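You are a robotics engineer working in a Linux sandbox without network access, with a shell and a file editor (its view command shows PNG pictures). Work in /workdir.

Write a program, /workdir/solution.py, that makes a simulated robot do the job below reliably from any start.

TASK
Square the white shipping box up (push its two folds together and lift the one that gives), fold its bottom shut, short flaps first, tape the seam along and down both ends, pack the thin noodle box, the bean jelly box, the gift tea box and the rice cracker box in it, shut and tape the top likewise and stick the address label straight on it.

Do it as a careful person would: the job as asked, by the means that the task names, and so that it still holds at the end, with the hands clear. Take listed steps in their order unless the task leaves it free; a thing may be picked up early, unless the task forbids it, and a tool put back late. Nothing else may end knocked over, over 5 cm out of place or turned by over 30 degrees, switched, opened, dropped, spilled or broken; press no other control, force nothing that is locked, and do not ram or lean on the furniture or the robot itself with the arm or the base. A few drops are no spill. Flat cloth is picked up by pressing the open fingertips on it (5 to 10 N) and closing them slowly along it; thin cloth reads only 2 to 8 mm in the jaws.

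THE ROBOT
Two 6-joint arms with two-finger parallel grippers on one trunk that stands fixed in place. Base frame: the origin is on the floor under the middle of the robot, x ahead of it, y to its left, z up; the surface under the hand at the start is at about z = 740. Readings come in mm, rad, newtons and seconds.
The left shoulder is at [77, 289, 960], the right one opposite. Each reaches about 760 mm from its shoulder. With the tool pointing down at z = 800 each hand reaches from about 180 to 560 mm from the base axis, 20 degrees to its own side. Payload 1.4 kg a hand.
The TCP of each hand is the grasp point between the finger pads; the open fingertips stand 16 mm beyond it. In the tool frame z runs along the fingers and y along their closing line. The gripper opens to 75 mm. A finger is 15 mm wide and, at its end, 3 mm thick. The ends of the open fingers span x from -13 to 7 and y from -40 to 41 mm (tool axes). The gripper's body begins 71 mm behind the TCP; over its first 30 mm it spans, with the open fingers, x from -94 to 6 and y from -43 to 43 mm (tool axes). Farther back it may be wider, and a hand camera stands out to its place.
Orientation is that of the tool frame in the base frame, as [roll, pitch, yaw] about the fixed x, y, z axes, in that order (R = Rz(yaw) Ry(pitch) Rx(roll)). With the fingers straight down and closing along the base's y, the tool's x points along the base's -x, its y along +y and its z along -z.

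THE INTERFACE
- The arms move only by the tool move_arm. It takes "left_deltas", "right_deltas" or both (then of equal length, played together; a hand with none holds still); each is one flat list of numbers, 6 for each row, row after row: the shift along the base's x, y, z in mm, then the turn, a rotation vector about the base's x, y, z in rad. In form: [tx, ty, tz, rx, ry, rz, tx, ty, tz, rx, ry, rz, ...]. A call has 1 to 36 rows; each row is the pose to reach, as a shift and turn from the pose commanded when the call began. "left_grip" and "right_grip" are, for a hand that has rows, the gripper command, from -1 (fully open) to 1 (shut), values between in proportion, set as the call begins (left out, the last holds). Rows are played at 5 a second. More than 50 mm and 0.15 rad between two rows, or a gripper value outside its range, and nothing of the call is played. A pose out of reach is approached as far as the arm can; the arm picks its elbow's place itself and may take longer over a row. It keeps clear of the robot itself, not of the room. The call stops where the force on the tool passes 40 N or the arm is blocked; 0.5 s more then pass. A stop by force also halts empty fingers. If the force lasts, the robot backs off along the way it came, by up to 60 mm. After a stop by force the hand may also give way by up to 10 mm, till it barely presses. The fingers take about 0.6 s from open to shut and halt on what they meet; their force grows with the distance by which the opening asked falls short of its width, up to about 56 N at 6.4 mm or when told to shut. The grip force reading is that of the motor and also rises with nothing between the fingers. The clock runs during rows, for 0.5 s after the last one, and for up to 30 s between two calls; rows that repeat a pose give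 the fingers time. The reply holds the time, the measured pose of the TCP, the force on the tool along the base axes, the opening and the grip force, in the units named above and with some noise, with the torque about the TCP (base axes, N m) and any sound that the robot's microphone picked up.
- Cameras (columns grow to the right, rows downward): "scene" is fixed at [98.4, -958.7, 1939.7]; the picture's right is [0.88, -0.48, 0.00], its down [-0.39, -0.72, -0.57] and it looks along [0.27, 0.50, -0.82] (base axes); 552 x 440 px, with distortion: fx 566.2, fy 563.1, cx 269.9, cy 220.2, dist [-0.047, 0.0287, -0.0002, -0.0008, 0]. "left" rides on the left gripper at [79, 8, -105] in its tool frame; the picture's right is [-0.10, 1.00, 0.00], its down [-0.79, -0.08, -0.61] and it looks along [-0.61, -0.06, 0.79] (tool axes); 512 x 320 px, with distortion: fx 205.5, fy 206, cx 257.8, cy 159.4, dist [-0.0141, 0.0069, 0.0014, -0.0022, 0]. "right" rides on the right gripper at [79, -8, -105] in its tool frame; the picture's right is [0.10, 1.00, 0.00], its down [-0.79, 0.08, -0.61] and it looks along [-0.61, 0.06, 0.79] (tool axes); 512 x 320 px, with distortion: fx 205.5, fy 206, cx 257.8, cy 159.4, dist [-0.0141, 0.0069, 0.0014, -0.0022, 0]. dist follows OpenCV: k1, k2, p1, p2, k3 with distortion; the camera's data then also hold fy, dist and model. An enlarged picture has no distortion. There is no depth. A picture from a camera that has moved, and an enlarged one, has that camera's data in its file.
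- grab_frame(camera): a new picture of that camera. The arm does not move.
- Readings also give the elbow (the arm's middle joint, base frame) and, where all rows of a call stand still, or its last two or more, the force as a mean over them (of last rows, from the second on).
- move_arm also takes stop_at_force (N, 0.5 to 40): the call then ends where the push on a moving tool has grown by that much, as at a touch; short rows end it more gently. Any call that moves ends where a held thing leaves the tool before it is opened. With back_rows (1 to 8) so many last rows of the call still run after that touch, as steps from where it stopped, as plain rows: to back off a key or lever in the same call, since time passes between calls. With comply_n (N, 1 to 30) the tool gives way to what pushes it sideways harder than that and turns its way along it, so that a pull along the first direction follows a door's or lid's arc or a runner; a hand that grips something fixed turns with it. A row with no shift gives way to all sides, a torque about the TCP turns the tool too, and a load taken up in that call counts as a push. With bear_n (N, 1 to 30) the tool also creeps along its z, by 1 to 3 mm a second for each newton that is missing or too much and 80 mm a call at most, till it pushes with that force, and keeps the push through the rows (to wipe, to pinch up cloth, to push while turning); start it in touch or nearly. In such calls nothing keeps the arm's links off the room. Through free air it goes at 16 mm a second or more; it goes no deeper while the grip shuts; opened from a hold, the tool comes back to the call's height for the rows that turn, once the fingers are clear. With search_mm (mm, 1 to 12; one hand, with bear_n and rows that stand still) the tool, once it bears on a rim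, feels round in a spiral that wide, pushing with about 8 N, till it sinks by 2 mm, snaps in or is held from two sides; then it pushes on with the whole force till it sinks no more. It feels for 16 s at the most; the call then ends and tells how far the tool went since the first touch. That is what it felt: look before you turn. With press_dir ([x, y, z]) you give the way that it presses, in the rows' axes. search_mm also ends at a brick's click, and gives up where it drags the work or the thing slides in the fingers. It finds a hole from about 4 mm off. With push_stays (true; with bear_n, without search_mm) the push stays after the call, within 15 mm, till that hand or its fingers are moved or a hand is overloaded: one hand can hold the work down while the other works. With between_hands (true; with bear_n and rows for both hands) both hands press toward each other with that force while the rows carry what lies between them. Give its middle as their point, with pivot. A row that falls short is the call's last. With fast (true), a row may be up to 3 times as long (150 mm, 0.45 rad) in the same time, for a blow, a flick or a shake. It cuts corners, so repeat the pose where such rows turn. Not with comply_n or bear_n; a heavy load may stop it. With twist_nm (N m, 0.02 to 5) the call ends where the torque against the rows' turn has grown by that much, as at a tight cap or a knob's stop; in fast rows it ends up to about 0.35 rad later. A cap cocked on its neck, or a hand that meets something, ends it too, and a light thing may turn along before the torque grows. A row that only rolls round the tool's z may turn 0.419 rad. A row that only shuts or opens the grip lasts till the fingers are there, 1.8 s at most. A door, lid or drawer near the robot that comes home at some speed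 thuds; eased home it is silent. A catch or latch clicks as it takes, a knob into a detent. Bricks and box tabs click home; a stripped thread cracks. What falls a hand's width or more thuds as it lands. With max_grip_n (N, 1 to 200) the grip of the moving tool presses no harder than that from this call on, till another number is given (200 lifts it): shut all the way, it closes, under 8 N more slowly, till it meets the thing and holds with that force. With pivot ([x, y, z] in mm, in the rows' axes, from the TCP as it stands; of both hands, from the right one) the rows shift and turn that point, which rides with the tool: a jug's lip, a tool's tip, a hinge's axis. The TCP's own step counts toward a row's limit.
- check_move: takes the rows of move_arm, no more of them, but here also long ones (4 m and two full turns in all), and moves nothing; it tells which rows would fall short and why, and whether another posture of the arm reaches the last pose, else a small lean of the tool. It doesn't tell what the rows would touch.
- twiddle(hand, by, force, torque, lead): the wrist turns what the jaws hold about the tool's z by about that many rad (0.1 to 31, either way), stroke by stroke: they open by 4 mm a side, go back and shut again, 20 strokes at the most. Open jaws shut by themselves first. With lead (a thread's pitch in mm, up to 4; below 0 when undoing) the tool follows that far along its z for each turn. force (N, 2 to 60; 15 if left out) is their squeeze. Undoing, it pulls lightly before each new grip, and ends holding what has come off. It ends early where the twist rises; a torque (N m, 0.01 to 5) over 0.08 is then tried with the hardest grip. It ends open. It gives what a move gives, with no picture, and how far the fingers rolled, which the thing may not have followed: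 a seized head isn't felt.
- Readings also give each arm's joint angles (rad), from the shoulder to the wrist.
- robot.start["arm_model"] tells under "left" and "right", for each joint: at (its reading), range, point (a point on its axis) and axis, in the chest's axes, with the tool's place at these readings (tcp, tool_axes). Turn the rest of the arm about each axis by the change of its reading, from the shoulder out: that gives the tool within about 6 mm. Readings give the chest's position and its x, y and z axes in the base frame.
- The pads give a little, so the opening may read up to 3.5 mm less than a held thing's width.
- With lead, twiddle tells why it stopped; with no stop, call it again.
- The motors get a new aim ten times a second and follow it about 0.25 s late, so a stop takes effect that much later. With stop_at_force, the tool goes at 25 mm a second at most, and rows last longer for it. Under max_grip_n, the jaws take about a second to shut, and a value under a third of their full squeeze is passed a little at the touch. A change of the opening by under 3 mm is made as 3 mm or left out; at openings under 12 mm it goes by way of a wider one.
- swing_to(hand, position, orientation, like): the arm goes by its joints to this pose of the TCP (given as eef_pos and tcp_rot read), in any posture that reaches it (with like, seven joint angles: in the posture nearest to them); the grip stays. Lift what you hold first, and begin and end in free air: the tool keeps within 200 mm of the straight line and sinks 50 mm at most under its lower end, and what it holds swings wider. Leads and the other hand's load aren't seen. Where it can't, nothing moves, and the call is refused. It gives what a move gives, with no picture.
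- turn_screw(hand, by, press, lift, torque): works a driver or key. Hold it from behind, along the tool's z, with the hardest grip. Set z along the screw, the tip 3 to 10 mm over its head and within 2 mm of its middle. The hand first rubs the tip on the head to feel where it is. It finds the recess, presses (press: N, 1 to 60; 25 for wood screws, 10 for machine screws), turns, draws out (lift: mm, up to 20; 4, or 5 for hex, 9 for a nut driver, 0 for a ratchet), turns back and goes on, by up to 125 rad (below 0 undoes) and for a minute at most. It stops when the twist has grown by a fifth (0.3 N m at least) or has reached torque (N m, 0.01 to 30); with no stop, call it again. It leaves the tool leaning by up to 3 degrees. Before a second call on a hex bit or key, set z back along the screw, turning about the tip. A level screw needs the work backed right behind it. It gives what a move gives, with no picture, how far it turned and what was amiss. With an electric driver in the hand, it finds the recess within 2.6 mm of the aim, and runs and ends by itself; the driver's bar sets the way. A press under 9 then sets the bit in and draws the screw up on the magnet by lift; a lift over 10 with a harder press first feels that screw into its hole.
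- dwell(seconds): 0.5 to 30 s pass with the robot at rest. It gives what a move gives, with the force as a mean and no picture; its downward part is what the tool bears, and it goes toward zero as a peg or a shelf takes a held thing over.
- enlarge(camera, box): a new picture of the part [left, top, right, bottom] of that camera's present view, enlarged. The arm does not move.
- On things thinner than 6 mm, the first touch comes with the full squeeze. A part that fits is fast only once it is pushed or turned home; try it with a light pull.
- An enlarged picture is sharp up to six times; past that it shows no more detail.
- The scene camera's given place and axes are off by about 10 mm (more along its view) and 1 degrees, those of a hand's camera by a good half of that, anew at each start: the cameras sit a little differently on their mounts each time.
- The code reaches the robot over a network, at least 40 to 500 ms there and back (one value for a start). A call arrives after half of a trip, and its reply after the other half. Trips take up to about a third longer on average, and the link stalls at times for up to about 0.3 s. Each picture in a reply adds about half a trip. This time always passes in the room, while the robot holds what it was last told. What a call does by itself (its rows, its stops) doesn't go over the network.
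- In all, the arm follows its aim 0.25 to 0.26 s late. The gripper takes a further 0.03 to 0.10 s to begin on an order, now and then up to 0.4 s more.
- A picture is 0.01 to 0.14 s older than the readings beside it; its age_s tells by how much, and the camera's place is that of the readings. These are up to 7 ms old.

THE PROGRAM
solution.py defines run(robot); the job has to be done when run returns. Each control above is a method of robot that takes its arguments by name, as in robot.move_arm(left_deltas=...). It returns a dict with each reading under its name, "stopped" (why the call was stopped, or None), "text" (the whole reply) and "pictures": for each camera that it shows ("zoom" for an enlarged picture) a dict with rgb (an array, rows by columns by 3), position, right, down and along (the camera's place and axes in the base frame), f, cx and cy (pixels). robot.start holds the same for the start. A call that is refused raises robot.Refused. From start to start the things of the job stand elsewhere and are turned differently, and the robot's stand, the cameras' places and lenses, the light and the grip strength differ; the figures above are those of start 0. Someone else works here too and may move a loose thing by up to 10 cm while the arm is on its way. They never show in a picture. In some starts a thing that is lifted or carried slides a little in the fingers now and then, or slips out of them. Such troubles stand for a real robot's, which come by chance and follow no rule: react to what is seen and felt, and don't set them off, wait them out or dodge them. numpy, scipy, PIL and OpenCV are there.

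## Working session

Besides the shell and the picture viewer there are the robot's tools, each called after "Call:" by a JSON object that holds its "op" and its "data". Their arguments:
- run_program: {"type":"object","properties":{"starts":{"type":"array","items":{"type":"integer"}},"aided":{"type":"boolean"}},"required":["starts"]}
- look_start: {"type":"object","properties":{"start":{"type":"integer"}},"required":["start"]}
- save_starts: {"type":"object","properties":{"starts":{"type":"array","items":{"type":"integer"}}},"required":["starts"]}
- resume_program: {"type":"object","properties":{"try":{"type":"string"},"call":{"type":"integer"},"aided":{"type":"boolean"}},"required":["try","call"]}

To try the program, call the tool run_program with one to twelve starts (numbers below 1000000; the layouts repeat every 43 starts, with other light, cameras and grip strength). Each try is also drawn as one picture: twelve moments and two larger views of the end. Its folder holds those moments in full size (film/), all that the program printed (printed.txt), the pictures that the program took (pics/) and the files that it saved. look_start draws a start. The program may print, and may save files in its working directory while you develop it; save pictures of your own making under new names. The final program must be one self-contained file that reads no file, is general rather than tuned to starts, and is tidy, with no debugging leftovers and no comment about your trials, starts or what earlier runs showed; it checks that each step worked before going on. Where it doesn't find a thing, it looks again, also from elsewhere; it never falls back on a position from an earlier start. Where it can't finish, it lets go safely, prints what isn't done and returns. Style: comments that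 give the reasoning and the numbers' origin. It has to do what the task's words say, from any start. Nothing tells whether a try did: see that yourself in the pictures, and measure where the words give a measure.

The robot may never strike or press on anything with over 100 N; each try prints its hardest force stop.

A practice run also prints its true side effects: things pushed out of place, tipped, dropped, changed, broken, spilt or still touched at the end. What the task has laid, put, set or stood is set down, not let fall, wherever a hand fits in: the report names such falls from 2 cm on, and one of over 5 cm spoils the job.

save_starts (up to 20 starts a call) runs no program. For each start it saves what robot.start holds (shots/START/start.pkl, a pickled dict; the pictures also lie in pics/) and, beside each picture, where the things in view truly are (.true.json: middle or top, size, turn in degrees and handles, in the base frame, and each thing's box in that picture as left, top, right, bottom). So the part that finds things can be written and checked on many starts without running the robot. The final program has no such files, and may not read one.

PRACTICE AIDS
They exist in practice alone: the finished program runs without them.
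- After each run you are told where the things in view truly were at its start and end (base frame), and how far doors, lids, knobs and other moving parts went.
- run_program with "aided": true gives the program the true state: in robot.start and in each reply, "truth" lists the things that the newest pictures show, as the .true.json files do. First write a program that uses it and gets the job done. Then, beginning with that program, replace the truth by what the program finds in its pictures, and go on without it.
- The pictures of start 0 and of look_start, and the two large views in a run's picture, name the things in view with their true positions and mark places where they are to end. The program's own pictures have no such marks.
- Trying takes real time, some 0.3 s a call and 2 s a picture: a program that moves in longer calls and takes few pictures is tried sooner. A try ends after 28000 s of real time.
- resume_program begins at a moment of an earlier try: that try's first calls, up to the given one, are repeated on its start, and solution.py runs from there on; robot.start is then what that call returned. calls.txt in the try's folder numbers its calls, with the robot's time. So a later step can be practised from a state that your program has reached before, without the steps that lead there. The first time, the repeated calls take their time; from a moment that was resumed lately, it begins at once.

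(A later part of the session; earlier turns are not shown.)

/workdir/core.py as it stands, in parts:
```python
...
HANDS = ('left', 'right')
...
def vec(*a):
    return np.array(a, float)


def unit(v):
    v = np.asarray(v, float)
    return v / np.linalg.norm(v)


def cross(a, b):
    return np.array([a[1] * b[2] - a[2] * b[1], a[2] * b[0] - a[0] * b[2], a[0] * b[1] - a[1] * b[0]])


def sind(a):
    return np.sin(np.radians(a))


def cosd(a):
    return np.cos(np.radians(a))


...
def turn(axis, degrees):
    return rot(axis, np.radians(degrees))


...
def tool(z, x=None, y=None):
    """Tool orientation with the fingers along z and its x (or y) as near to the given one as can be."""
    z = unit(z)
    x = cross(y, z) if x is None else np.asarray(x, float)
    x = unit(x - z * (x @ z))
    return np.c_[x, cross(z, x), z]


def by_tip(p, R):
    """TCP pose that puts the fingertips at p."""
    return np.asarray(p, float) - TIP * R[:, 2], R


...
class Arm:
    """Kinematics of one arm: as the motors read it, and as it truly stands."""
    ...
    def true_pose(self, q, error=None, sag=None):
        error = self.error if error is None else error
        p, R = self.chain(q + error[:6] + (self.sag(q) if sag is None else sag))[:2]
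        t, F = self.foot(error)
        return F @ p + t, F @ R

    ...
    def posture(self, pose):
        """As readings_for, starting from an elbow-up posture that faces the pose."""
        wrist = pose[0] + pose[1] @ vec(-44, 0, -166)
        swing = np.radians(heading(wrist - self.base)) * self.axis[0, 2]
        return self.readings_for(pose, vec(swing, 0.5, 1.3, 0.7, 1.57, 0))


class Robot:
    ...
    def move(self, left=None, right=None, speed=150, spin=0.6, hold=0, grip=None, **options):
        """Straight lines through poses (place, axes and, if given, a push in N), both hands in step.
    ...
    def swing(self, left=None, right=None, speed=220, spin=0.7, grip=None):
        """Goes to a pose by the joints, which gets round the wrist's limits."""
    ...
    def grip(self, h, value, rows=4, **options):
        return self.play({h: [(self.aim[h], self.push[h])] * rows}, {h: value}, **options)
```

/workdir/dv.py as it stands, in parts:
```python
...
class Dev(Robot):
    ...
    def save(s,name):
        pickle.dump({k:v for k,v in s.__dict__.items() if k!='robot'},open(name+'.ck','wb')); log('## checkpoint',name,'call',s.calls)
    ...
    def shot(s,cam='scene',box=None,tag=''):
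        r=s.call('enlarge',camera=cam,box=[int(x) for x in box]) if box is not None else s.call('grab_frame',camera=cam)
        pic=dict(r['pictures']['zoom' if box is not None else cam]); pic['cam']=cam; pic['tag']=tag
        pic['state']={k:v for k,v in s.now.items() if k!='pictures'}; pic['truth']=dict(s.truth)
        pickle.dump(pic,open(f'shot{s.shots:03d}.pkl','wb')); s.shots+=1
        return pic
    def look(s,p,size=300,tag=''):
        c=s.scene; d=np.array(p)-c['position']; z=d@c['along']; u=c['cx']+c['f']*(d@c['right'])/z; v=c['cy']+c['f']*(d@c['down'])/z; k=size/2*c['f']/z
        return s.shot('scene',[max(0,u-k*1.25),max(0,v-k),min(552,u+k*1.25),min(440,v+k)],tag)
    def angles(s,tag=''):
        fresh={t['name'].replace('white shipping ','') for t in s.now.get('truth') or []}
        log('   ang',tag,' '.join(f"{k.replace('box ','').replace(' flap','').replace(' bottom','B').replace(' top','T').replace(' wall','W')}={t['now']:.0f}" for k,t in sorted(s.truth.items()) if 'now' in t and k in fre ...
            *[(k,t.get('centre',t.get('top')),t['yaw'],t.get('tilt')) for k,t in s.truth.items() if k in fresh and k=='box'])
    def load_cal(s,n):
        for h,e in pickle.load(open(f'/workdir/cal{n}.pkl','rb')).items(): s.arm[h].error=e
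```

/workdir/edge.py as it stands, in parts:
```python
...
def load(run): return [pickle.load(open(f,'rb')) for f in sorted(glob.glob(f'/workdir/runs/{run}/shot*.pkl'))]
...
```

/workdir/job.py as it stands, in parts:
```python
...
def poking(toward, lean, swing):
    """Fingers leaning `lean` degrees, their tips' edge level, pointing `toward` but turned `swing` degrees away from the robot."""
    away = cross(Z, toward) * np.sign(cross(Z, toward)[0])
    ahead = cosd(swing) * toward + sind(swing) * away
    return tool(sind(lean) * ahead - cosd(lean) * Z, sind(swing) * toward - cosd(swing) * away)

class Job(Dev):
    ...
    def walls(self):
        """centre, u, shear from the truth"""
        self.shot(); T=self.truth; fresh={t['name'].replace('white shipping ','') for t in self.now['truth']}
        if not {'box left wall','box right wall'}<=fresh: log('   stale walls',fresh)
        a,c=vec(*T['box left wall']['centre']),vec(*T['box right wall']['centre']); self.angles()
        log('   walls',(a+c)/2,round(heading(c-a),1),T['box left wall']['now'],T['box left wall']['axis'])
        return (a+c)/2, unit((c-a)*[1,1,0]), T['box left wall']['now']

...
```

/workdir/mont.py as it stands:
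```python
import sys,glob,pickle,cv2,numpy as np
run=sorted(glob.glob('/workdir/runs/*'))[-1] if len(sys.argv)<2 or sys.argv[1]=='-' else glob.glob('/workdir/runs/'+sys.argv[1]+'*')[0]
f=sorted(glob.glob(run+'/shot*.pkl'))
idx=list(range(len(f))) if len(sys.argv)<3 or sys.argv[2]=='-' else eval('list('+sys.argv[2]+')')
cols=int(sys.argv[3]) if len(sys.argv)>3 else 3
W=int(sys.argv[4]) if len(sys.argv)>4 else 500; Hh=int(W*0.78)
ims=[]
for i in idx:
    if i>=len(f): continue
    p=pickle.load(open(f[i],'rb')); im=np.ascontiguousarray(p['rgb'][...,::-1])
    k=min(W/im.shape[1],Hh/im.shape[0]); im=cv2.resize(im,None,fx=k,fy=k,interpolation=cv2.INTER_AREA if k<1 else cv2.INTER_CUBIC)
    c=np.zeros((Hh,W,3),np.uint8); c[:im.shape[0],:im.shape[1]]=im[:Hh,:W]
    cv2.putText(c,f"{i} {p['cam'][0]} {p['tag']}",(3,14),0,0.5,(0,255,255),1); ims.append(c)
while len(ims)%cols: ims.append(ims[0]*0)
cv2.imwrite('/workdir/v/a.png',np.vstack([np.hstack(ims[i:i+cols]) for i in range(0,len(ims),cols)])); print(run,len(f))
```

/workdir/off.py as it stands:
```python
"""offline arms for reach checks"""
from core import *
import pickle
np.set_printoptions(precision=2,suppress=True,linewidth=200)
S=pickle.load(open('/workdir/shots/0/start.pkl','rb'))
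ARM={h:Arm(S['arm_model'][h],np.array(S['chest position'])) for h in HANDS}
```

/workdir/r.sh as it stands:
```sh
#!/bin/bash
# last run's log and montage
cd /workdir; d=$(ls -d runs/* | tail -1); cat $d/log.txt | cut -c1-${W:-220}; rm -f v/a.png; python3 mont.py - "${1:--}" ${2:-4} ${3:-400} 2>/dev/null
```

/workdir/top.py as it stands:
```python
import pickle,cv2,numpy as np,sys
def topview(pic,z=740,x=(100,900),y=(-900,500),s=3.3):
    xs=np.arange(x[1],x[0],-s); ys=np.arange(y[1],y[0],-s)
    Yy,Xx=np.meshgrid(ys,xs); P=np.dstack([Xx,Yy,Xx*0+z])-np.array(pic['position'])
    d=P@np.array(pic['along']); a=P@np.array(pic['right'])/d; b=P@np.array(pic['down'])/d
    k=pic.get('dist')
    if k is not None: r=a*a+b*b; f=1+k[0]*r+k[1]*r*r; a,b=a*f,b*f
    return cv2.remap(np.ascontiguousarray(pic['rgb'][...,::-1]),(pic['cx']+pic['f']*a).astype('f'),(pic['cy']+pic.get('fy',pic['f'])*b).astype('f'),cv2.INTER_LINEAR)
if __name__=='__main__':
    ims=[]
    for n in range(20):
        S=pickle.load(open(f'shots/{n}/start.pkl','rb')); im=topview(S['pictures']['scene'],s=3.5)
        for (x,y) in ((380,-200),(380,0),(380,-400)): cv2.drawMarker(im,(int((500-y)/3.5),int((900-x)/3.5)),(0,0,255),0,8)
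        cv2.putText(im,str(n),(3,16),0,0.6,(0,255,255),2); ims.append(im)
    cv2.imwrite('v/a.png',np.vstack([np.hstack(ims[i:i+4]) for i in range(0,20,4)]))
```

View /workdir/v/a.png

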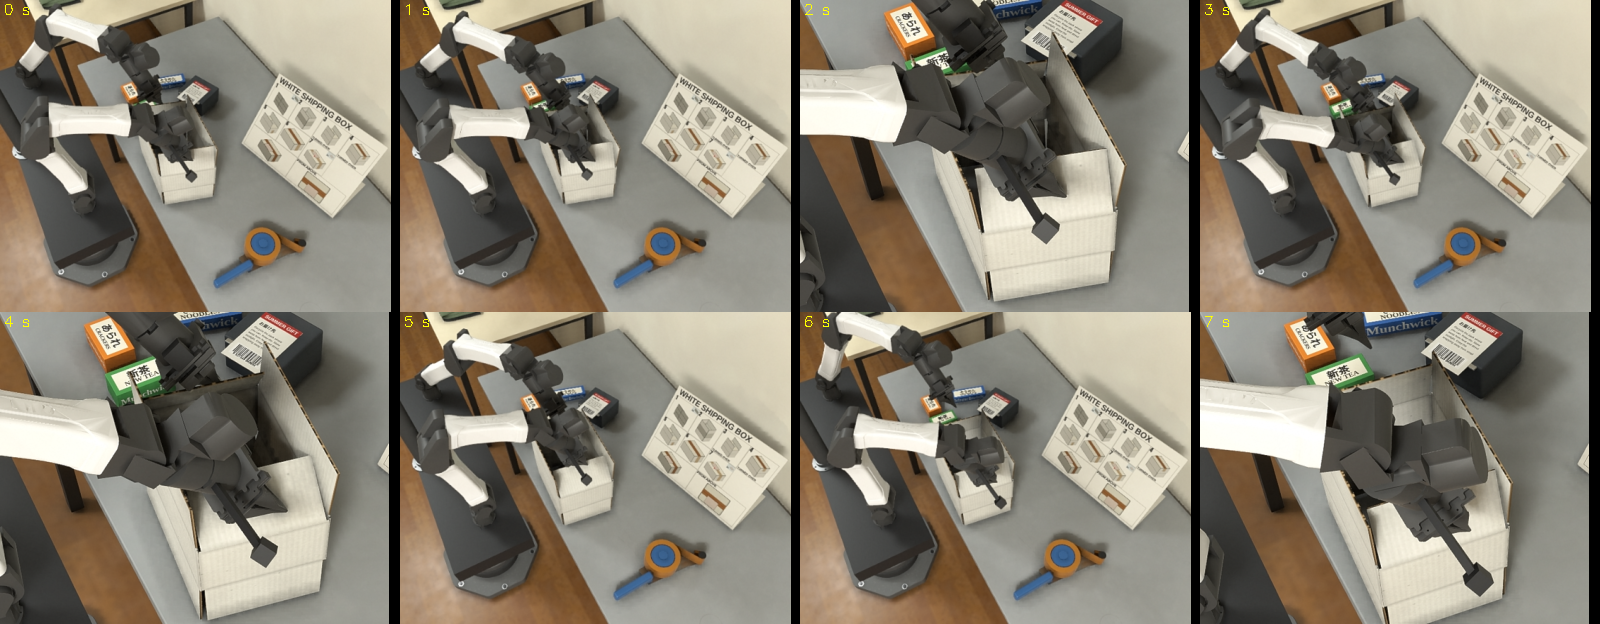

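```bash
cd /workdir
cat > solution.py <<'E'
import sys; sys.path.insert(0,'/workdir')
from job import *
c=vec(373.5,-274.5,740); u=turn(Z,-94)[:,0]; v=cross(Z,u)
side={'left':-1,'right':1}; out={'left':22,'right':28}; lean={'left':35,'right':24}
def at(h,phi,push=0,off=0,r=68):
    s=side[h]; R=tool(-Z-s*np.tan(np.radians(lean[h]))*u+np.tan(np.radians(out[h]))*v,s*u)
    d=-s*sind(phi)*u+cosd(phi)*Z; o=s*cosd(phi)*u+sind(phi)*Z
    return (*by_tip(c+s*120*u+184*Z+r*d+(off+np.interp(phi,[0,70,100],[20,14,8]))*o,R),-push*o)
def run(robot):
    b=Job(robot,'/workdir/runs/037_start0/short.ck')
    def both(*ws): return {h:[at(h,*w) for w in ws] for h in HANDS}
    def rep(tag): b.shot(); b.angles(tag); b.rep('')
    b.move(**both((15,0,15)),speed=60)
    for phi in (35,55,75,95,110,125):
        b.move(**both((phi-8,3),(phi,3)),speed=50); rep(phi)
    b.look(c+184*Z,400)
    b.move(**both((110,1),(90,0),(70,0)),speed=50); rep('back')
    b.move(**both((45,0,20),(0,0,40)),speed=100); b.walls(); b.look(c+184*Z,400); b.save('short')
E
cat > t2.py <<'E'
from off import *
from solution import *
for h,e in pickle.load(open('cal0.pkl','rb')).items(): ARM[h].error=e
for h in HANDS: print([float(round(ARM[h].posture(at(h,*w)[:2])[1],2)) for w in ((15,0,15),(55,),(95,),(125,),(45,0,20),(0,0,40))])
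E
python3 t2.py
```

```text
[0.76, 0.68, 0.8, 0.99, 0.66, 0.85]
[0.02, 0.29, 0.39, 0.35, 0.18, -0.15]
```

Call:
{"op": "resume_program", "data": {"try": "037_start0", "call": 72, "aided": true}}

```text
start 0: the program crashed; ended at 133 s after 16 calls; force stops 0; side effects: gift carton left bottom is still touched; gift carton right bottom is still touched; picture: runs/038_start0/film.png
truly, at the start (base frame, mm): white shipping box middle [407.0, -203.0, 742.0], turned -99.0 degrees; thin noodle box middle [559.0, 148.0, 754.0], turned -15.0 degrees; white shipping box inside top [363.0, -196.0, 828.0], turned -99.0 degrees; bean jelly box middle [393.0, -26.0, 755.0], turned -8.0 degrees; gift tea box middle [407.0, 55.0, 760.0], turned -1.0 degrees; rice cracker box middle [396.0, 154.0, 760.0], turned -90.0 degrees; address label middle [597.0, -10.0, 815.0], turned -67.0 degrees; white shipping box left bottom flap middle [324.0, -154.0, 749.0], turned to 0.0 degrees (shut 90.0, open 0.0); white shipping box front bottom flap middle [315.0, -188.0, 742.0], turned to 0.0 degrees (shut 90.0, open 0.0); white shipping box left wall middle [413.0, -168.0, 749.0], turned to 2.0 degrees (shut 90.0, open 0.0); white shipping box back bottom flap middle [287.0, -355.0, 752.0], turned to 0.0 degrees (shut 90.0, open 0.0); white shipping box back wall middle [380.0, -371.0, 752.0], turned to 178.0 degrees (shut 90.0, open 0.0); white shipping box left top flap middle [502.0, -183.0, 749.0], turned to 0.0 degrees (shut 90.0, open 0.0); white shipping box front top flap middle [500.0, -218.0, 742.0], turned to 0.0 degrees (shut 90.0, open 0.0); white shipping box right bottom flap middle [285.0, -391.0, 745.0], turned to -0.0 degrees (shut 90.0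, open 0.0); white shipping box right wall middle [374.0, -405.0, 745.0], turned to 2.0 degrees (shut 90.0, open 0.0)
truly, at the end (base frame, mm): white shipping box middle [285.0, -277.0, 876.0], turned -95.0 degrees; thin noodle box middle [559.0, 148.0, 754.0], turned -15.0 degrees; bean jelly box middle [393.0, -26.0, 755.0], turned -8.0 degrees; gift tea box middle [407.0, 55.0, 760.0], turned -1.0 degrees; rice cracker box middle [396.0, 154.0, 760.0], turned -90.0 degrees; address label middle [597.0, -10.0, 815.0], turned -67.0 degrees; white shipping box left bottom flap middle [379.0, -199.0, 947.0], turned to 57.1 degrees (shut 90.0, open 0.0); white shipping box right bottom flap middle [365.0, -369.0, 945.0], turned to 59.9 degrees (shut 90.0, open 0.0); white shipping box left wall middle [382.0, -163.0, 876.0], turned to 89.4 degrees (shut 90.0, open 0.0); white shipping box back bottom flap middle [460.0, -292.0, 970.0], turned to -1.5 degrees (shut 90.0, open 0.0); white shipping box front bottom flap middle [286.0, -277.0, 970.0], turned to 1.3 degrees (shut 90.0, open 0.0); white shipping box right wall middle [362.0, -406.0, 876.0], turned to 89.4 degrees (shut 90.0, open 0.0); white shipping box back wall middle [458.0, -292.0, 876.0], turned to 90.6 degrees (shut 90.0, open 0.0); white shipping box left top flap middle [382.0, -164.0, 787.0], turned to 1.2 degrees (shut 90.0, open 0.0); white shipping box right top flap middle [362.0, -406.0, 787.0], turned to -0.0 degrees (shut 90.0, open 0.0); white shipping box front top flap middle [287.0, -277.0, 783.0], turned to 2.1 degrees (shut 90.0, open 0.0)
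truly, parts that move: white shipping box left bottom flap turns from 90 (shut) to 0 (open) degrees: 0 at the start, 0 to 80.4 on the way, 57.1 at the end; white shipping box front bottom flap turns from 90 (shut) to 0 (open) degrees: 0 at the start, -3.6 to 1.3 on the way, 1.3 at the end; white shipping box left wall turns from 90 (shut) to 0 (open) degrees: 2 at the start, 2 to 89.4 on the way, 89.4 at the end; white shipping box back bottom flap turns from 90 (shut) to 0 (open) degrees: 0 at the start, -6.1 to 0 on the way, -1.5 at the end; white shipping box back wall turns from 90 (shut) to 0 (open) degrees: 178 at the start, 90.6 to 178 on the way, 90.6 at the end; white shipping box left top flap turns from 90 (shut) to 0 (open) degrees: 0 at the start, 0 to 1.3 on the way, 1.2 at the end; white shipping box front top flap turns from 90 (shut) to 0 (open) degrees: 0 at the start, -5.5 to 2.1 on the way, 2.1 at the end; white shipping box right bottom flap turns from 90 (shut) to 0 (open) degrees: -0 at the start, -0 to 77.8 on the way, 59.9 at the end
Traceback (most recent call last):
  File "solution.py", line 18, in run
    b.move(**both((45,0,20),(0,0,40)),speed=100); b.walls(); b.look(c+184*Z,400); b.save('short')
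    ~~~~~~^^^^^^^^^^^^^^^^^^^^^^^^^^^^^^^^^^^^^^
  File "/workdir/core.py", line 295, in move
    q = self.reach(h, between(w[k], w[k + 1], s), tracks[h][-1][0])
  File "/workdir/core.py", line 255, in reach
    raise Trouble(f'the {h} hand cannot reach {np.round(pose[0])} ({room:.2f}, {np.round(q, 2).tolist()})')
core.Trouble: the right hand cannot reach [ 355. -443. 1006.] (-0.09, [-0.63, -0.1, 1.88, 1.14, 1.04, -2.15])
```

```bash
cd /workdir && ./r.sh "[1,3,5,6,8,9]" 3 450
```

```text
   ang 35 backB=-2 backW=94 frontB=-1 leftB=21 leftT=1 leftW=86 rightB=36 rightT=-0 rightW=86 ('box', [286.0, -272.0, 876.0], -93.0, 90)
 t=120.7 l tip=[ 378.5 -179.7  984.9] e=[-1.4  0.  -4.5] er=[ 0.2  0.4 -0.5] F=[-0.5  3.3  0.8] g=0.0
 t=120.7 r tip=[ 362.3 -363.6  983.7] e=[-4.   5.1 -5.7] er=[1.7 1.5 0.4] F=[ 0.8 -2.6  1.6] g=0.0
   ang 55 backB=-2 backW=94 frontB=-1 leftB=34 leftT=1 leftW=86 rightB=50 rightT=-0 rightW=86 ('box', [287.0, -272.0, 876.0], -93.0, 90)
 t=122.5 l tip=[ 378.  -192.7  975.7] e=[-0.5  8.5  0.5] er=[1.2 0.4 0.5] F=[-4.2 10.7 -0.8] g=0.0
 t=122.5 r tip=[ 365.2 -349.7  971.5] e=[-2.7 -2.4 -3.8] er=[ 0.1  1.4 -0.2] F=[ 0.  -3.9  2.6] g=0.0
   ang 75 backB=-3 backW=94 frontB=-2 leftB=54 leftT=1 leftW=86 rightB=64 rightT=-0 rightW=86 ('box', [290.0, -273.0, 876.0], -93.0, 90)
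 t=124.3 l tip=[ 379.2 -209.9  958.9] e=[1.7 6.8 4.9] er=[ 0.8 -0.   0.4] F=[-2.3  6.2  2.9] g=0.0
 t=124.3 r tip=[ 368.5 -339.8  955.4] e=[-0.8 -7.4  1.4] er=[-1.3  0.1 -0.7] F=[-0.1 -3.4  3.3] g=0.0
   ang 95 backB=-3 backW=93 frontB=-3 frontT=-2 leftB=78 leftT=1 leftW=87 rightB=78 rightT=-0 rightW=87 ('box', [295.0, -275.0, 876.0], -93.0, 90)
 t=126.2 l tip=[ 384.5 -220.7  938. ] e=[ 7.   2.5 10.8] er=[-0.6 -1.5  1. ] F=[-4.   9.   0.6] g=0.0
 t=126.2 r tip=[ 373.7 -335.3  939.1] e=[ 3.4 -9.  12. ] er=[-1.8 -1.6 -1.1] F=[-2.4 -3.3  8.6] g=0.0
   ang 110 backB=-2 backW=92 frontB=0 frontT=-6 leftB=80 leftT=1 leftW=88 rightB=73 rightT=-0 rightW=88 ('box', [301.0, -276.0, 876.0], -93.0, 90)
 t=128.0 l tip=[ 390.8 -221.8  933.6] e=[12.7 -0.2 24.8] er=[-2.1 -3.2  1.3] F=[ 3.  -3.1  8.6] g=0.0
 t=128.0 r tip=[ 390.9 -334.6  943.6] e=[19.8 -6.6 34.5] er=[-1.  -6.6 -0.6] F=[-0.3 -2.4 19.6] g=0.0
   ang 125 backB=-2 backT=14 backW=92 frontB=1 leftB=80 leftT=1 leftW=88 rightB=69 rightT=-0 rightW=88 ('box', [308.0, -276.0, 875.0], -93.0, 90)
 t=129.7 l tip=[ 398.5 -221.1  932. ] e=[19.6 -5.5 39.3] er=[-4.3 -5.1  1.9] F=[ 3.3 -4.9  9.5] g=0.0
 t=129.7 r tip=[ 405.4 -336.   946. ] e=[33.7 -1.9 52.9] er=[ -0.1 -10.8  -0.5] F=[-3.   1.4 22.7] g=0.0
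   ang back backB=-2 backW=91 frontB=1 frontT=2 leftB=57 leftT=1 leftW=89 rightB=60 rightT=-0 rightW=89 ('box', [285.0, -277.0, 876.0], -95.0, 90)
 t=132.8 l tip=[ 381.  -213.4  958.9] e=[ 3.1  0.2 -1.5] er=[-0.1 -0.9  0.6] F=[ 2.5 -3.3  1.2] g=0.0
 t=132.8 r tip=[ 375.6 -338.3  965.8] e=[ 6.  -2.9  5.3] er=[-0.8 -1.7 -0.1] F=[-1.1  1.5 -2.2] g=0.0
/workdir/runs/038_start0 8
```

View /workdir/v/a.png

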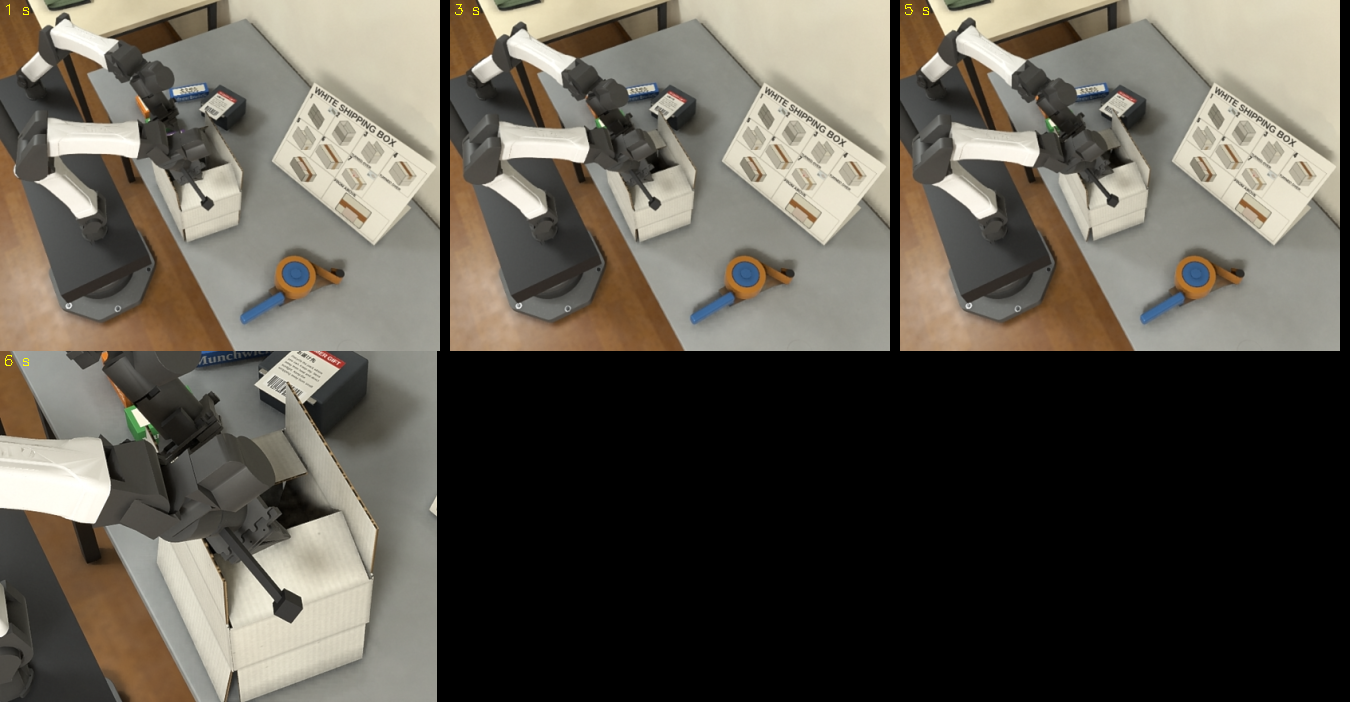

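```bash
cd /workdir && cat > solution.py <<'E'
import sys; sys.path.insert(0,'/workdir')
from job import *
c=vec(373.5,-274.5,740); u=turn(Z,-94)[:,0]; v=cross(Z,u)
side={'left':-1,'right':1}; out={'left':20,'right':22}; lean={'left':35,'right':20}
def at(h,phi,push=0,off=0,r=68):
    s=side[h]; R=tool(-Z-s*np.tan(np.radians(lean[h]))*u+np.tan(np.radians(out[h]))*v,s*u-0.45*v)
    d=-s*sind(phi)*u+cosd(phi)*Z; o=s*cosd(phi)*u+sind(phi)*Z
    return (*by_tip(c+s*120*u+184*Z+40*v+r*d+(off+np.interp(phi,[0,70,100],[20,14,8]))*o,R),-push*o)
def lg(h,phi,push=0,off=0,r=70,up=0):
    s=side[h]; R=poking(-s*u,35,20 if h=='left' else 30)
    d=-s*sind(phi)*v+cosd(phi)*Z; o=s*cosd(phi)*v+sind(phi)*Z
    return (*by_tip(c+s*(87*v+15*u)+(187.5+up)*Z+r*d+(off+np.interp(phi,[0,70,90],[16,10,5]))*o,R),-push*o)
def run(robot):
    global c,u,v
    b=Job(robot,'/workdir/runs/037_start0/short.ck')
    def both(*ws,f=at): return {h:[f(h,*w) for w in ws] for h in HANDS}
    def rep(tag): b.shot(); b.angles(tag); b.rep('')
    b.move(**both((15,0,15)),speed=60)
    b.move(**both((27,3),(35,3),(47,3),(60,4),(75,4),(90,4)),speed=50); rep(90)
    for phi in (110,128):
        b.move(**both((phi-8,4),(phi,4)),speed=50); rep(phi)
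    b.look(c+184*Z,400)
    b.move(**both((110,2),(90,0),(70,0)),speed=50); rep('back')
    b.move(**both((60,0,50)),speed=100); c,u,_=b.walls(); c[2]=740; v=cross(Z,u); b.save('short')
    b.move(**both((0,0,22,70,50),f=lg)); b.move(**both((0,0,22),f=lg)); rep('ready')
    b.move(**both((0,0),(0,3),(12,4),(25,4),f=lg),speed=40); rep(25)
    b.move(**both((40,4),(55,4),f=lg),speed=50); rep(55); b.look(c+184*Z,400)
    b.move(**both((70,5),(82,5),(90,6),f=lg),speed=50); rep(90); b.look(c+184*Z,400)
    b.move(**both((80,3),(65,0),(50,0,30),f=lg),speed=50); b.walls(); b.look(c+184*Z,400); b.save('long')
E
cat > t2.py <<'E'
from off import *
from solution import *
for h,e in pickle.load(open('cal0.pkl','rb')).items(): ARM[h].error=e
for h in HANDS: print([float(round(ARM[h].posture(at(h,*w)[:2])[1],2)) for w in ((15,0,15),(55,),(95,),(128,),(60,0,50))],[float(round(ARM[h].posture(lg(h,*w)[:2])[1],2)) for w in ((0,0,22,70,50),(0,0,22),(55,),(90,),(50,0,30))])
E
python3 t2.py
```

```text
[0.5, -0.14, -0.07, 0.52, -0.16] [0.25, 0.64, -0.03, 0.26, -0.03]
[0.37, 0.55, 0.78, 0.84, 0.37] [0.07, 0.32, 0.5, 0.68, 0.38]
```

```bash
cd /workdir && sed -i "s/out={'left':20,'right':22}; lean={'left':35,'right':20}/out={'left':22,'right':22}; lean={'left':40,'right':20}/; s/R=poking(-s\*u,35,20 if h=='left' else 30)/R=poking(u,44,20) if h=='left' else poking(-u,33,35)/" solution.py && python3 t2.py
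```

```text
[0.72, 0.27, 0.5, 0.84, -0.03] [0.63, 0.63, 0.74, 0.76, 0.71]
[0.37, 0.55, 0.78, 0.84, 0.37] [0.14, 0.38, 0.54, 0.72, 0.43]
```

Call:
{"op": "resume_program", "data": {"try": "037_start0", "call": 72, "aided": true}}

```text
start 0: the program ran to its end; ended at 151 s after 26 calls; force stops 0; side effects: gift carton back bottom is still touched; gift carton front bottom is still touched; picture: runs/039_start0/film.png
truly, at the start (base frame, mm): white shipping box middle [407.0, -203.0, 742.0], turned -99.0 degrees; thin noodle box middle [559.0, 148.0, 754.0], turned -15.0 degrees; white shipping box inside top [363.0, -196.0, 828.0], turned -99.0 degrees; bean jelly box middle [393.0, -26.0, 755.0], turned -8.0 degrees; gift tea box middle [407.0, 55.0, 760.0], turned -1.0 degrees; rice cracker box middle [396.0, 154.0, 760.0], turned -90.0 degrees; address label middle [597.0, -10.0, 815.0], turned -67.0 degrees; white shipping box left bottom flap middle [324.0, -154.0, 749.0], turned to 0.0 degrees (shut 90.0, open 0.0); white shipping box front bottom flap middle [315.0, -188.0, 742.0], turned to 0.0 degrees (shut 90.0, open 0.0); white shipping box left wall middle [413.0, -168.0, 749.0], turned to 2.0 degrees (shut 90.0, open 0.0); white shipping box back bottom flap middle [287.0, -355.0, 752.0], turned to 0.0 degrees (shut 90.0, open 0.0); white shipping box back wall middle [380.0, -371.0, 752.0], turned to 178.0 degrees (shut 90.0, open 0.0); white shipping box left top flap middle [502.0, -183.0, 749.0], turned to 0.0 degrees (shut 90.0, open 0.0); white shipping box front top flap middle [500.0, -218.0, 742.0], turned to 0.0 degrees (shut 90.0, open 0.0); white shipping box right bottom flap middle [285.0, -391.0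, 745.0], turned to -0.0 degrees (shut 90.0, open 0.0); white shipping box right wall middle [374.0, -405.0, 745.0], turned to 2.0 degrees (shut 90.0, open 0.0)
truly, at the end (base frame, mm): white shipping box middle [295.0, -277.0, 876.0], turned -103.0 degrees; thin noodle box middle [559.0, 148.0, 754.0], turned -15.0 degrees; white shipping box inside top [377.0, -295.0, 926.0], turned -103.0 degrees; bean jelly box middle [393.0, -26.0, 755.0], turned -8.0 degrees; rice cracker box middle [396.0, 154.0, 760.0], turned -90.0 degrees; address label middle [597.0, -10.0, 815.0], turned -67.0 degrees; white shipping box back bottom flap middle [454.0, -312.0, 979.0], turned to 6.8 degrees (shut 90.0, open 0.0); white shipping box front bottom flap middle [293.0, -276.0, 970.0], turned to 4.8 degrees (shut 90.0, open 0.0); white shipping box right bottom flap middle [358.0, -375.0, 945.0], turned to 66.4 degrees (shut 90.0, open 0.0); white shipping box back wall middle [464.0, -314.0, 886.0], turned to 89.6 degrees (shut 90.0, open 0.0); white shipping box left bottom flap middle [395.0, -216.0, 940.0], turned to 73.9 degrees (shut 90.0, open 0.0); white shipping box right wall middle [353.0, -414.0, 881.0], turned to 90.4 degrees (shut 90.0, open 0.0); white shipping box left wall middle [406.0, -176.0, 881.0], turned to 90.4 degrees (shut 90.0, open 0.0); white shipping box back top flap middle [469.0, -315.0, 792.0], turned to 0.4 degrees (shut 90.0, open 0.0); white shipping box front top flap middle [299.0, -278.0, 783.0], turned to -0.8 degrees (shut 90.0, open 0.0); white shipping box right top flap middle [357.0, -415.0, 791.0], turned to -0.0 degrees (shut 90.0, open 0.0)
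truly, parts that move: white shipping box left bottom flap turns from 90 (shut) to 0 (open) degrees: 0 at the start, 0 to 135.6 on the way, 73.9 at the end; white shipping box front bottom flap turns from 90 (shut) to 0 (open) degrees: 0 at the start, -1.5 to 5.1 on the way, 4.8 at the end; white shipping box left wall turns from 90 (shut) to 0 (open) degrees: 2 at the start, 2 to 90.4 on the way, 90.4 at the end; white shipping box back bottom flap turns from 90 (shut) to 0 (open) degrees: 0 at the start, -1.5 to 7 on the way, 6.8 at the end; white shipping box back wall turns from 90 (shut) to 0 (open) degrees: 178 at the start, 89.6 to 178 on the way, 89.6 at the end; white shipping box left top flap turns from 90 (shut) to 0 (open) degrees: 0 at the start, 0 to 1.3 on the way, 1.2 at the end; white shipping box front top flap turns from 90 (shut) to 0 (open) degrees: 0 at the start, -8.7 to 1.6 on the way, -0.8 at the end; white shipping box right bottom flap turns from 90 (shut) to 0 (open) degrees: -0 at the start, -0 to 122 on the way, 66.4 at the end
```

```bash
cd /workdir && ./r.sh "[3,5,6,9,11,13]" 3 450
```

```text
   ang 90 backB=-2 backT=3 backW=92 frontB=-2 leftB=82 leftT=1 leftW=88 rightB=82 rightT=-0 rightW=88 ('box', [293.0, -273.0, 876.0], -94.0, 90)
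 t=123.3 l tip=[ 420.2 -225.6  934.2] e=[ 3.1 -0.1  0.1] er=[-0.4 -0.3 -0.2] F=[-6.   9.3  1.5] g=0.0
 t=123.3 r tip=[ 409.4 -337.9  935.4] e=[-0.4 -8.4  1.6] er=[-1.5 -0.2 -0.5] F=[-1.  -1.4  4.3] g=0.0
   ang 110 backB=-2 backT=3 backW=92 frontB=-2 frontT=1 leftB=118 leftT=1 leftW=88 rightB=106 rightT=-0 rightW=88 ('box', [292.0, -273.0, 876.0], -94.0, 90)
 t=125.2 l tip=[ 417.  -222.1  899.1] e=[-0.   1.8 -8.9] er=[0.7 0.7 0.2] F=[  6.8 -10.6   3.6] g=0.0
 t=125.2 r tip=[ 408.9 -339.7  908.1] e=[-0.6 -8.7 -0. ] er=[-1.9  0.1 -0.9] F=[-0.3 -0.6  3.7] g=0.0
   ang 128 backB=-2 backT=3 backW=92 frontB=-2 frontT=1 leftB=136 leftT=1 leftW=88 rightB=122 rightT=-0 rightW=88 ('box', [292.0, -273.0, 876.0], -94.0, 90)
 t=127.1 l tip=[ 417.3 -212.9  881.5] e=[-0.3  2.8 -6.7] er=[1.  0.6 0.3] F=[ 2.  -5.4  3.8] g=0.0
 t=127.1 r tip=[ 406.9 -342.3  887.6] e=[-1.8 -3.5 -0.7] er=[-0.9  0.9 -0.6] F=[-0.2  1.9  1.7] g=0.0
   ang back backB=-2 backT=2 backW=92 frontB=-2 leftB=74 leftT=1 leftW=88 rightB=66 rightT=-0 rightW=88 ('box', [292.0, -273.0, 876.0], -94.0, 90)
 t=130.6 l tip=[ 416.  -216.6  961.9] e=[-1.3 -0.4  1.7] er=[-0.1 -0.   0. ] F=[-2.9  3.3 -0.5] g=0.0
 t=130.6 r tip=[ 408.5 -338.2  958.2] e=[-0.5 -0.2 -2.2] er=[ 0.1  0.4 -0.2] F=[-3.2  1.4 -3. ] g=0.0
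   ang  backB=-2 backW=92 frontB=-2 leftB=74 leftT=1 leftW=88 rightB=66 rightT=-0 rightW=88 ('box', [292.0, -273.0, 876.0], -94.0, 90)
   walls [ 378.5 -283.5  876. ] -94.5 87.7 [0.0, 0.0, 1.0]
## checkpoint short call 84
   ang ready backB=-2 backT=2 backW=92 frontB=-2 frontT=1 leftB=74 leftW=88 rightB=66 rightT=-0 rightW=88 ('box', [292.0, -273.0, 876.0], -94.0, 90)
 t=138.0 l tip=[ 255.5 -258.9  993.6] e=[ 0.6 -0.2 -3.7] er=[ 0.5  0.2 -0.2] F=[ 2.5 -3.9  1.9] g=0.0
 t=138.0 r tip=[ 502.4 -309.5  994. ] e=[ 0.7 -1.3 -3.4] er=[-0.2  0.5  0.2] F=[ 6.7 -2.2  2.6] g=0.0
   ang 25 backB=6 backT=1 backW=90 frontB=5 frontT=0 leftB=74 leftW=90 rightB=66 rightT=-0 rightW=90 ('box', [291.0, -271.0, 876.0], -101.0, 90)
 t=141.3 l tip=[ 291.3 -258.8 1001. ] e=[-17.7   4.2   4.5] er=[ 0.8  2.4 -1.9] F=[-13.6  12.4  -0.5] g=0.0
 t=141.3 r tip=[ 465.4 -313.9  994.2] e=[17.6 -9.6 -2.7] er=[-2.  -3.4 -0.5] F=[ 2.3 -0.6 -2.2] g=0.0
   ang 55 backB=7 backT=1 backW=90 frontB=5 frontT=0 leftB=74 leftW=90 rightB=66 rightW=90 ('box', [293.0, -275.0, 876.0], -103.0, 90)
 t=143.5 l tip=[ 291.8 -261.8 1001.1] e=[-49.4   4.1  24.4] er=[-0.3  5.7 -6.5] F=[-13.6  10.6   7. ] g=0.0
 t=143.5 r tip=[ 465.7 -323.5  995.2] e=[ 49.4 -21.   17.2] er=[ -5.1 -12.9  -1.6] F=[13.9 -4.8  6.2] g=0.0
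   ang 90 backB=7 backT=10 backW=90 frontB=5 frontT=-9 leftB=74 leftW=90 rightB=66 rightW=90 ('box', [306.0, -279.0, 876.0], -103.0, 90)
 t=146.5 l tip=[ 303.1 -266.1  998. ] e=[-56.5   2.2  64.8] er=[-4.5  6.3 -9.4] F=[-6.2 10.9 21.8] g=0.0
 t=146.5 r tip=[ 480.6 -328.7  992.6] e=[ 81.2 -27.3  57.4] er=[ -6.3 -23.5  -1.9] F=[11.4 -3.4 15. ] g=0.0
   ang  backB=7 backT=0 backW=90 frontB=5 frontT=-1 leftB=74 leftW=90 rightB=66 rightW=90 ('box', [295.0, -277.0, 876.0], -103.0, 87)
   walls [ 379.5 -295.   881. ] -102.6 90.4 [-0.05, 0.01, 1.0]
## checkpoint long call 98
/workdir/runs/039_start0 14
```

View /workdir/v/a.png

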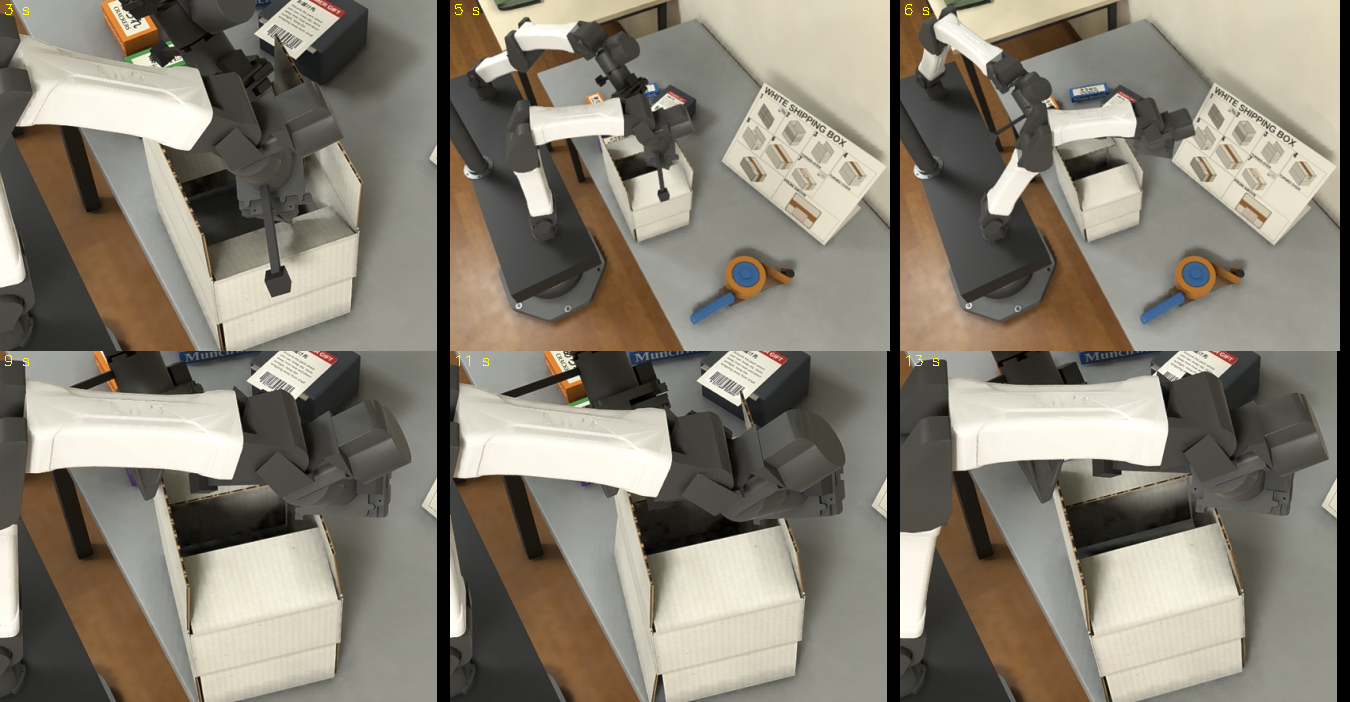

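```bash
cd /workdir
cat > solution.py <<'E'
import sys; sys.path.insert(0,'/workdir')
from job import *
def poses(cam):
    p=vec(560,-420,1000); ray=unit(p-cam); z=unit(vec(.9,-.3,0)-ray*(ray@vec(.9,-.3,0)))
    return [(p+60*z,tool(z,y=ray)),(p+60*z,tool(z,x=ray))],p
def run(robot):
    b=Job(robot); b.load_cal(0); P,p=poses(b.scene['position'])
    b.swing(right=P[0],grip={'right':1}); b.look(p,330); b.grip('right',-1,6); b.look(p,330)
    b.swing(right=P[1]); b.look(p,330); b.grip('right',1,6); b.look(p,330); b.look(p-150*X,700)
E
cat > t2.py <<'E'
from off import *
from solution import *
print([ARM['right'].posture(q) for q in poses(S['pictures']['scene']['position'])[0]])
for h in HANDS: print(ARM[h].point, ARM[h].axis, ARM[h].tcp, ARM[h].axes)
E
python3 t2.py
```

```text
[(array([-0.1,  0.6,  2. , -1.3,  1.9, -1. ]), np.float64(0.27142262543897133)), (array([-0.2,  0.5,  2.1, -1.3,  1.8,  0.6]), np.float64(0.27126381738307903))]
[[  60.1  299.8  918.9]
 [  76.9  289.   959.8]
 [ 147.   244.3 1210.4]
 [ 359.5  108.7 1220.3]
 [ 393.    87.4 1146.4]
 [ 359.6  108.5 1111. ]] [[ 0.   0.  -1. ]
 [ 0.5  0.8  0. ]
 [ 0.5  0.8  0. ]
 [ 0.5  0.8  0. ]
 [ 0.8 -0.5  0. ]
 [ 0.   0.   1. ]] [315.6 107.9 980. ] [[-1.  0. -0.]
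 [ 0.  1. -0.]
 [ 0. -0. -1.]]
[[  60.1 -300.2  918.9]
 [  79.4 -294.9  959.8]
 [ 133.9 -280.1 1217.7]
 [ 376.6 -214.2 1197.9]
 [ 414.8 -203.9 1124. ]
 [ 376.7 -214.  1088.6]] [[ 0.   0.   1. ]
 [-0.3  1.   0. ]
 [-0.3  1.   0. ]
 [-0.3  1.   0. ]
 [-1.  -0.3 -0. ]
 [-0.   0.  -1. ]] [ 332.6 -213.   957.7] [[-1. -0. -0.]
 [-0.  1.  0.]
 [ 0.  0. -1.]]
```

Call:
{"op": "run_program", "data": {"starts": [0]}}

```text
start 0: the program ran to its end; ended at 13 s after 9 calls; force stops 0; side effects: none; picture: runs/040_start0/film.png
truly, at the start (base frame, mm): white shipping box middle [407.0, -203.0, 742.0], turned -99.0 degrees; thin noodle box middle [559.0, 148.0, 754.0], turned -15.0 degrees; white shipping box inside top [363.0, -196.0, 828.0], turned -99.0 degrees; bean jelly box middle [393.0, -26.0, 755.0], turned -8.0 degrees; gift tea box middle [407.0, 55.0, 760.0], turned -1.0 degrees; rice cracker box middle [396.0, 154.0, 760.0], turned -90.0 degrees; address label middle [597.0, -10.0, 815.0], turned -67.0 degrees; white shipping box left bottom flap middle [324.0, -154.0, 749.0], turned to 0.0 degrees (shut 90.0, open 0.0); white shipping box front bottom flap middle [315.0, -188.0, 742.0], turned to 0.0 degrees (shut 90.0, open 0.0); white shipping box left wall middle [413.0, -168.0, 749.0], turned to 2.0 degrees (shut 90.0, open 0.0); white shipping box back bottom flap middle [287.0, -355.0, 752.0], turned to 0.0 degrees (shut 90.0, open 0.0); white shipping box back wall middle [380.0, -371.0, 752.0], turned to 178.0 degrees (shut 90.0, open 0.0); white shipping box left top flap middle [502.0, -183.0, 749.0], turned to 0.0 degrees (shut 90.0, open 0.0); white shipping box front top flap middle [500.0, -218.0, 742.0], turned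 to 0.0 degrees (shut 90.0, open 0.0); white shipping box right bottom flap middle [285.0, -391.0, 745.0], turned to -0.0 degrees (shut 90.0, open 0.0); white shipping box right wall middle [374.0, -405.0, 745.0], turned to 2.0 degrees (shut 90.0, open 0.0)
truly, at the end (base frame, mm): white shipping box middle [407.0, -203.0, 742.0], turned -99.0 degrees; thin noodle box middle [559.0, 148.0, 754.0], turned -15.0 degrees; white shipping box inside top [363.0, -196.0, 828.0], turned -99.0 degrees; bean jelly box middle [393.0, -26.0, 755.0], turned -8.0 degrees; gift tea box middle [407.0, 55.0, 760.0], turned -1.0 degrees; rice cracker box middle [396.0, 154.0, 760.0], turned -90.0 degrees; address label middle [597.0, -10.0, 815.0], turned -67.0 degrees; box leaflet middle [809.0, -441.0, 873.0], turned -76.0 degrees; white shipping box back top flap middle [472.0, -386.0, 752.0], turned to 0.0 degrees (shut 90.0, open 0.0); white shipping box right top flap middle [463.0, -420.0, 745.0], turned to -0.0 degrees (shut 90.0, open 0.0); blue tape gun middle [460.0, -657.0, 769.0], turned 2.0 degrees; white shipping box left bottom flap middle [324.0, -154.0, 749.0], turned to 0.0 degrees (shut 90.0, open 0.0); white shipping box back wall middle [380.0, -371.0, 752.0], turned to 178.0 degrees (shut 90.0, open 0.0); white shipping box right wall middle [374.0, -405.0, 745.0], turned to 2.0 degrees (shut 90.0, open 0.0); white shipping box front top flap middle [500.0, -218.0, 742.0], turned to 0.0 degrees (shut 90.0, open 0.0); white shipping box left wall middle [413.0, -168.0, 749.0], turned to 2.0 degrees (shut 90.0, open 0.0)
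truly, parts that move: white shipping box left bottom flap turns from 90 (shut) to 0 (open) degrees: 0 at the start, 0 to 0 on the way, 0 at the end; white shipping box front bottom flap turns from 90 (shut) to 0 (open) degrees: 0 at the start, 0 to 0 on the way, 0 at the end; white shipping box left wall turns from 90 (shut) to 0 (open) degrees: 2 at the start, 2 to 2 on the way, 2 at the end; white shipping box back bottom flap turns from 90 (shut) to 0 (open) degrees: 0 at the start, 0 to 0 on the way, 0 at the end; white shipping box back wall turns from 90 (shut) to 0 (open) degrees: 178 at the start, 178 to 178 on the way, 178 at the end; white shipping box left top flap turns from 90 (shut) to 0 (open) degrees: 0 at the start, 0 to 0 on the way, 0 at the end; white shipping box front top flap turns from 90 (shut) to 0 (open) degrees: 0 at the start, 0 to 0 on the way, 0 at the end; white shipping box right bottom flap turns from 90 (shut) to 0 (open) degrees: -0 at the start, -0 to -0 on the way, -0 at the end
```

```bash
cd /workdir && cat > t3.py <<'E'
from off import *
A=ARM['right']; A.error=pickle.load(open('cal0.pkl','rb'))['right']
ims=[]
for i,(ax,off) in enumerate(((0,vec(0,0,0)),(0,vec(0,0,0)),(1,vec(-20,0,0)),(1,vec(-20,0,0)))):
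    pic=pickle.load(open(f'runs/040_start0/shot{i:03d}.pkl','rb'))
    p,R=A.true_pose(np.array(pic['state']['right_joint angles'])[Arm.JOINTS])
    s=0.7; a=np.arange(-140,140,s); z=np.arange(-230,50,s); Aa,Zz=np.meshgrid(a,z)
    P=p+R@off+Aa[...,None]*R[:,ax]+Zz[...,None]*R[:,2]-pic['position']
    d=P@pic['along']; im=cv2.remap(np.ascontiguousarray(pic['rgb'][...,::-1]),(pic['cx']+pic['f']*(P@pic['right'])/d).astype('f'),(pic['cy']+pic['f']*(P@pic['down'])/d).astype('f'),cv2.INTER_LINEAR)
    im=(255*(im/255.)**0.6).astype('uint8')
    for g in range(-100,140,50): cv2.line(im,(int((g+140)/s),0),(int((g+140)/s),400),(0,200,255),1)
    for g in range(-200,50,50): cv2.line(im,(0,int((g+230)/s)),(400,int((g+230)/s)),(0,200,255),1)
    ims.append(im)
cv2.imwrite('v/a.png',np.hstack(ims))
E
python3 t3.py
```

```text
(no output)
```

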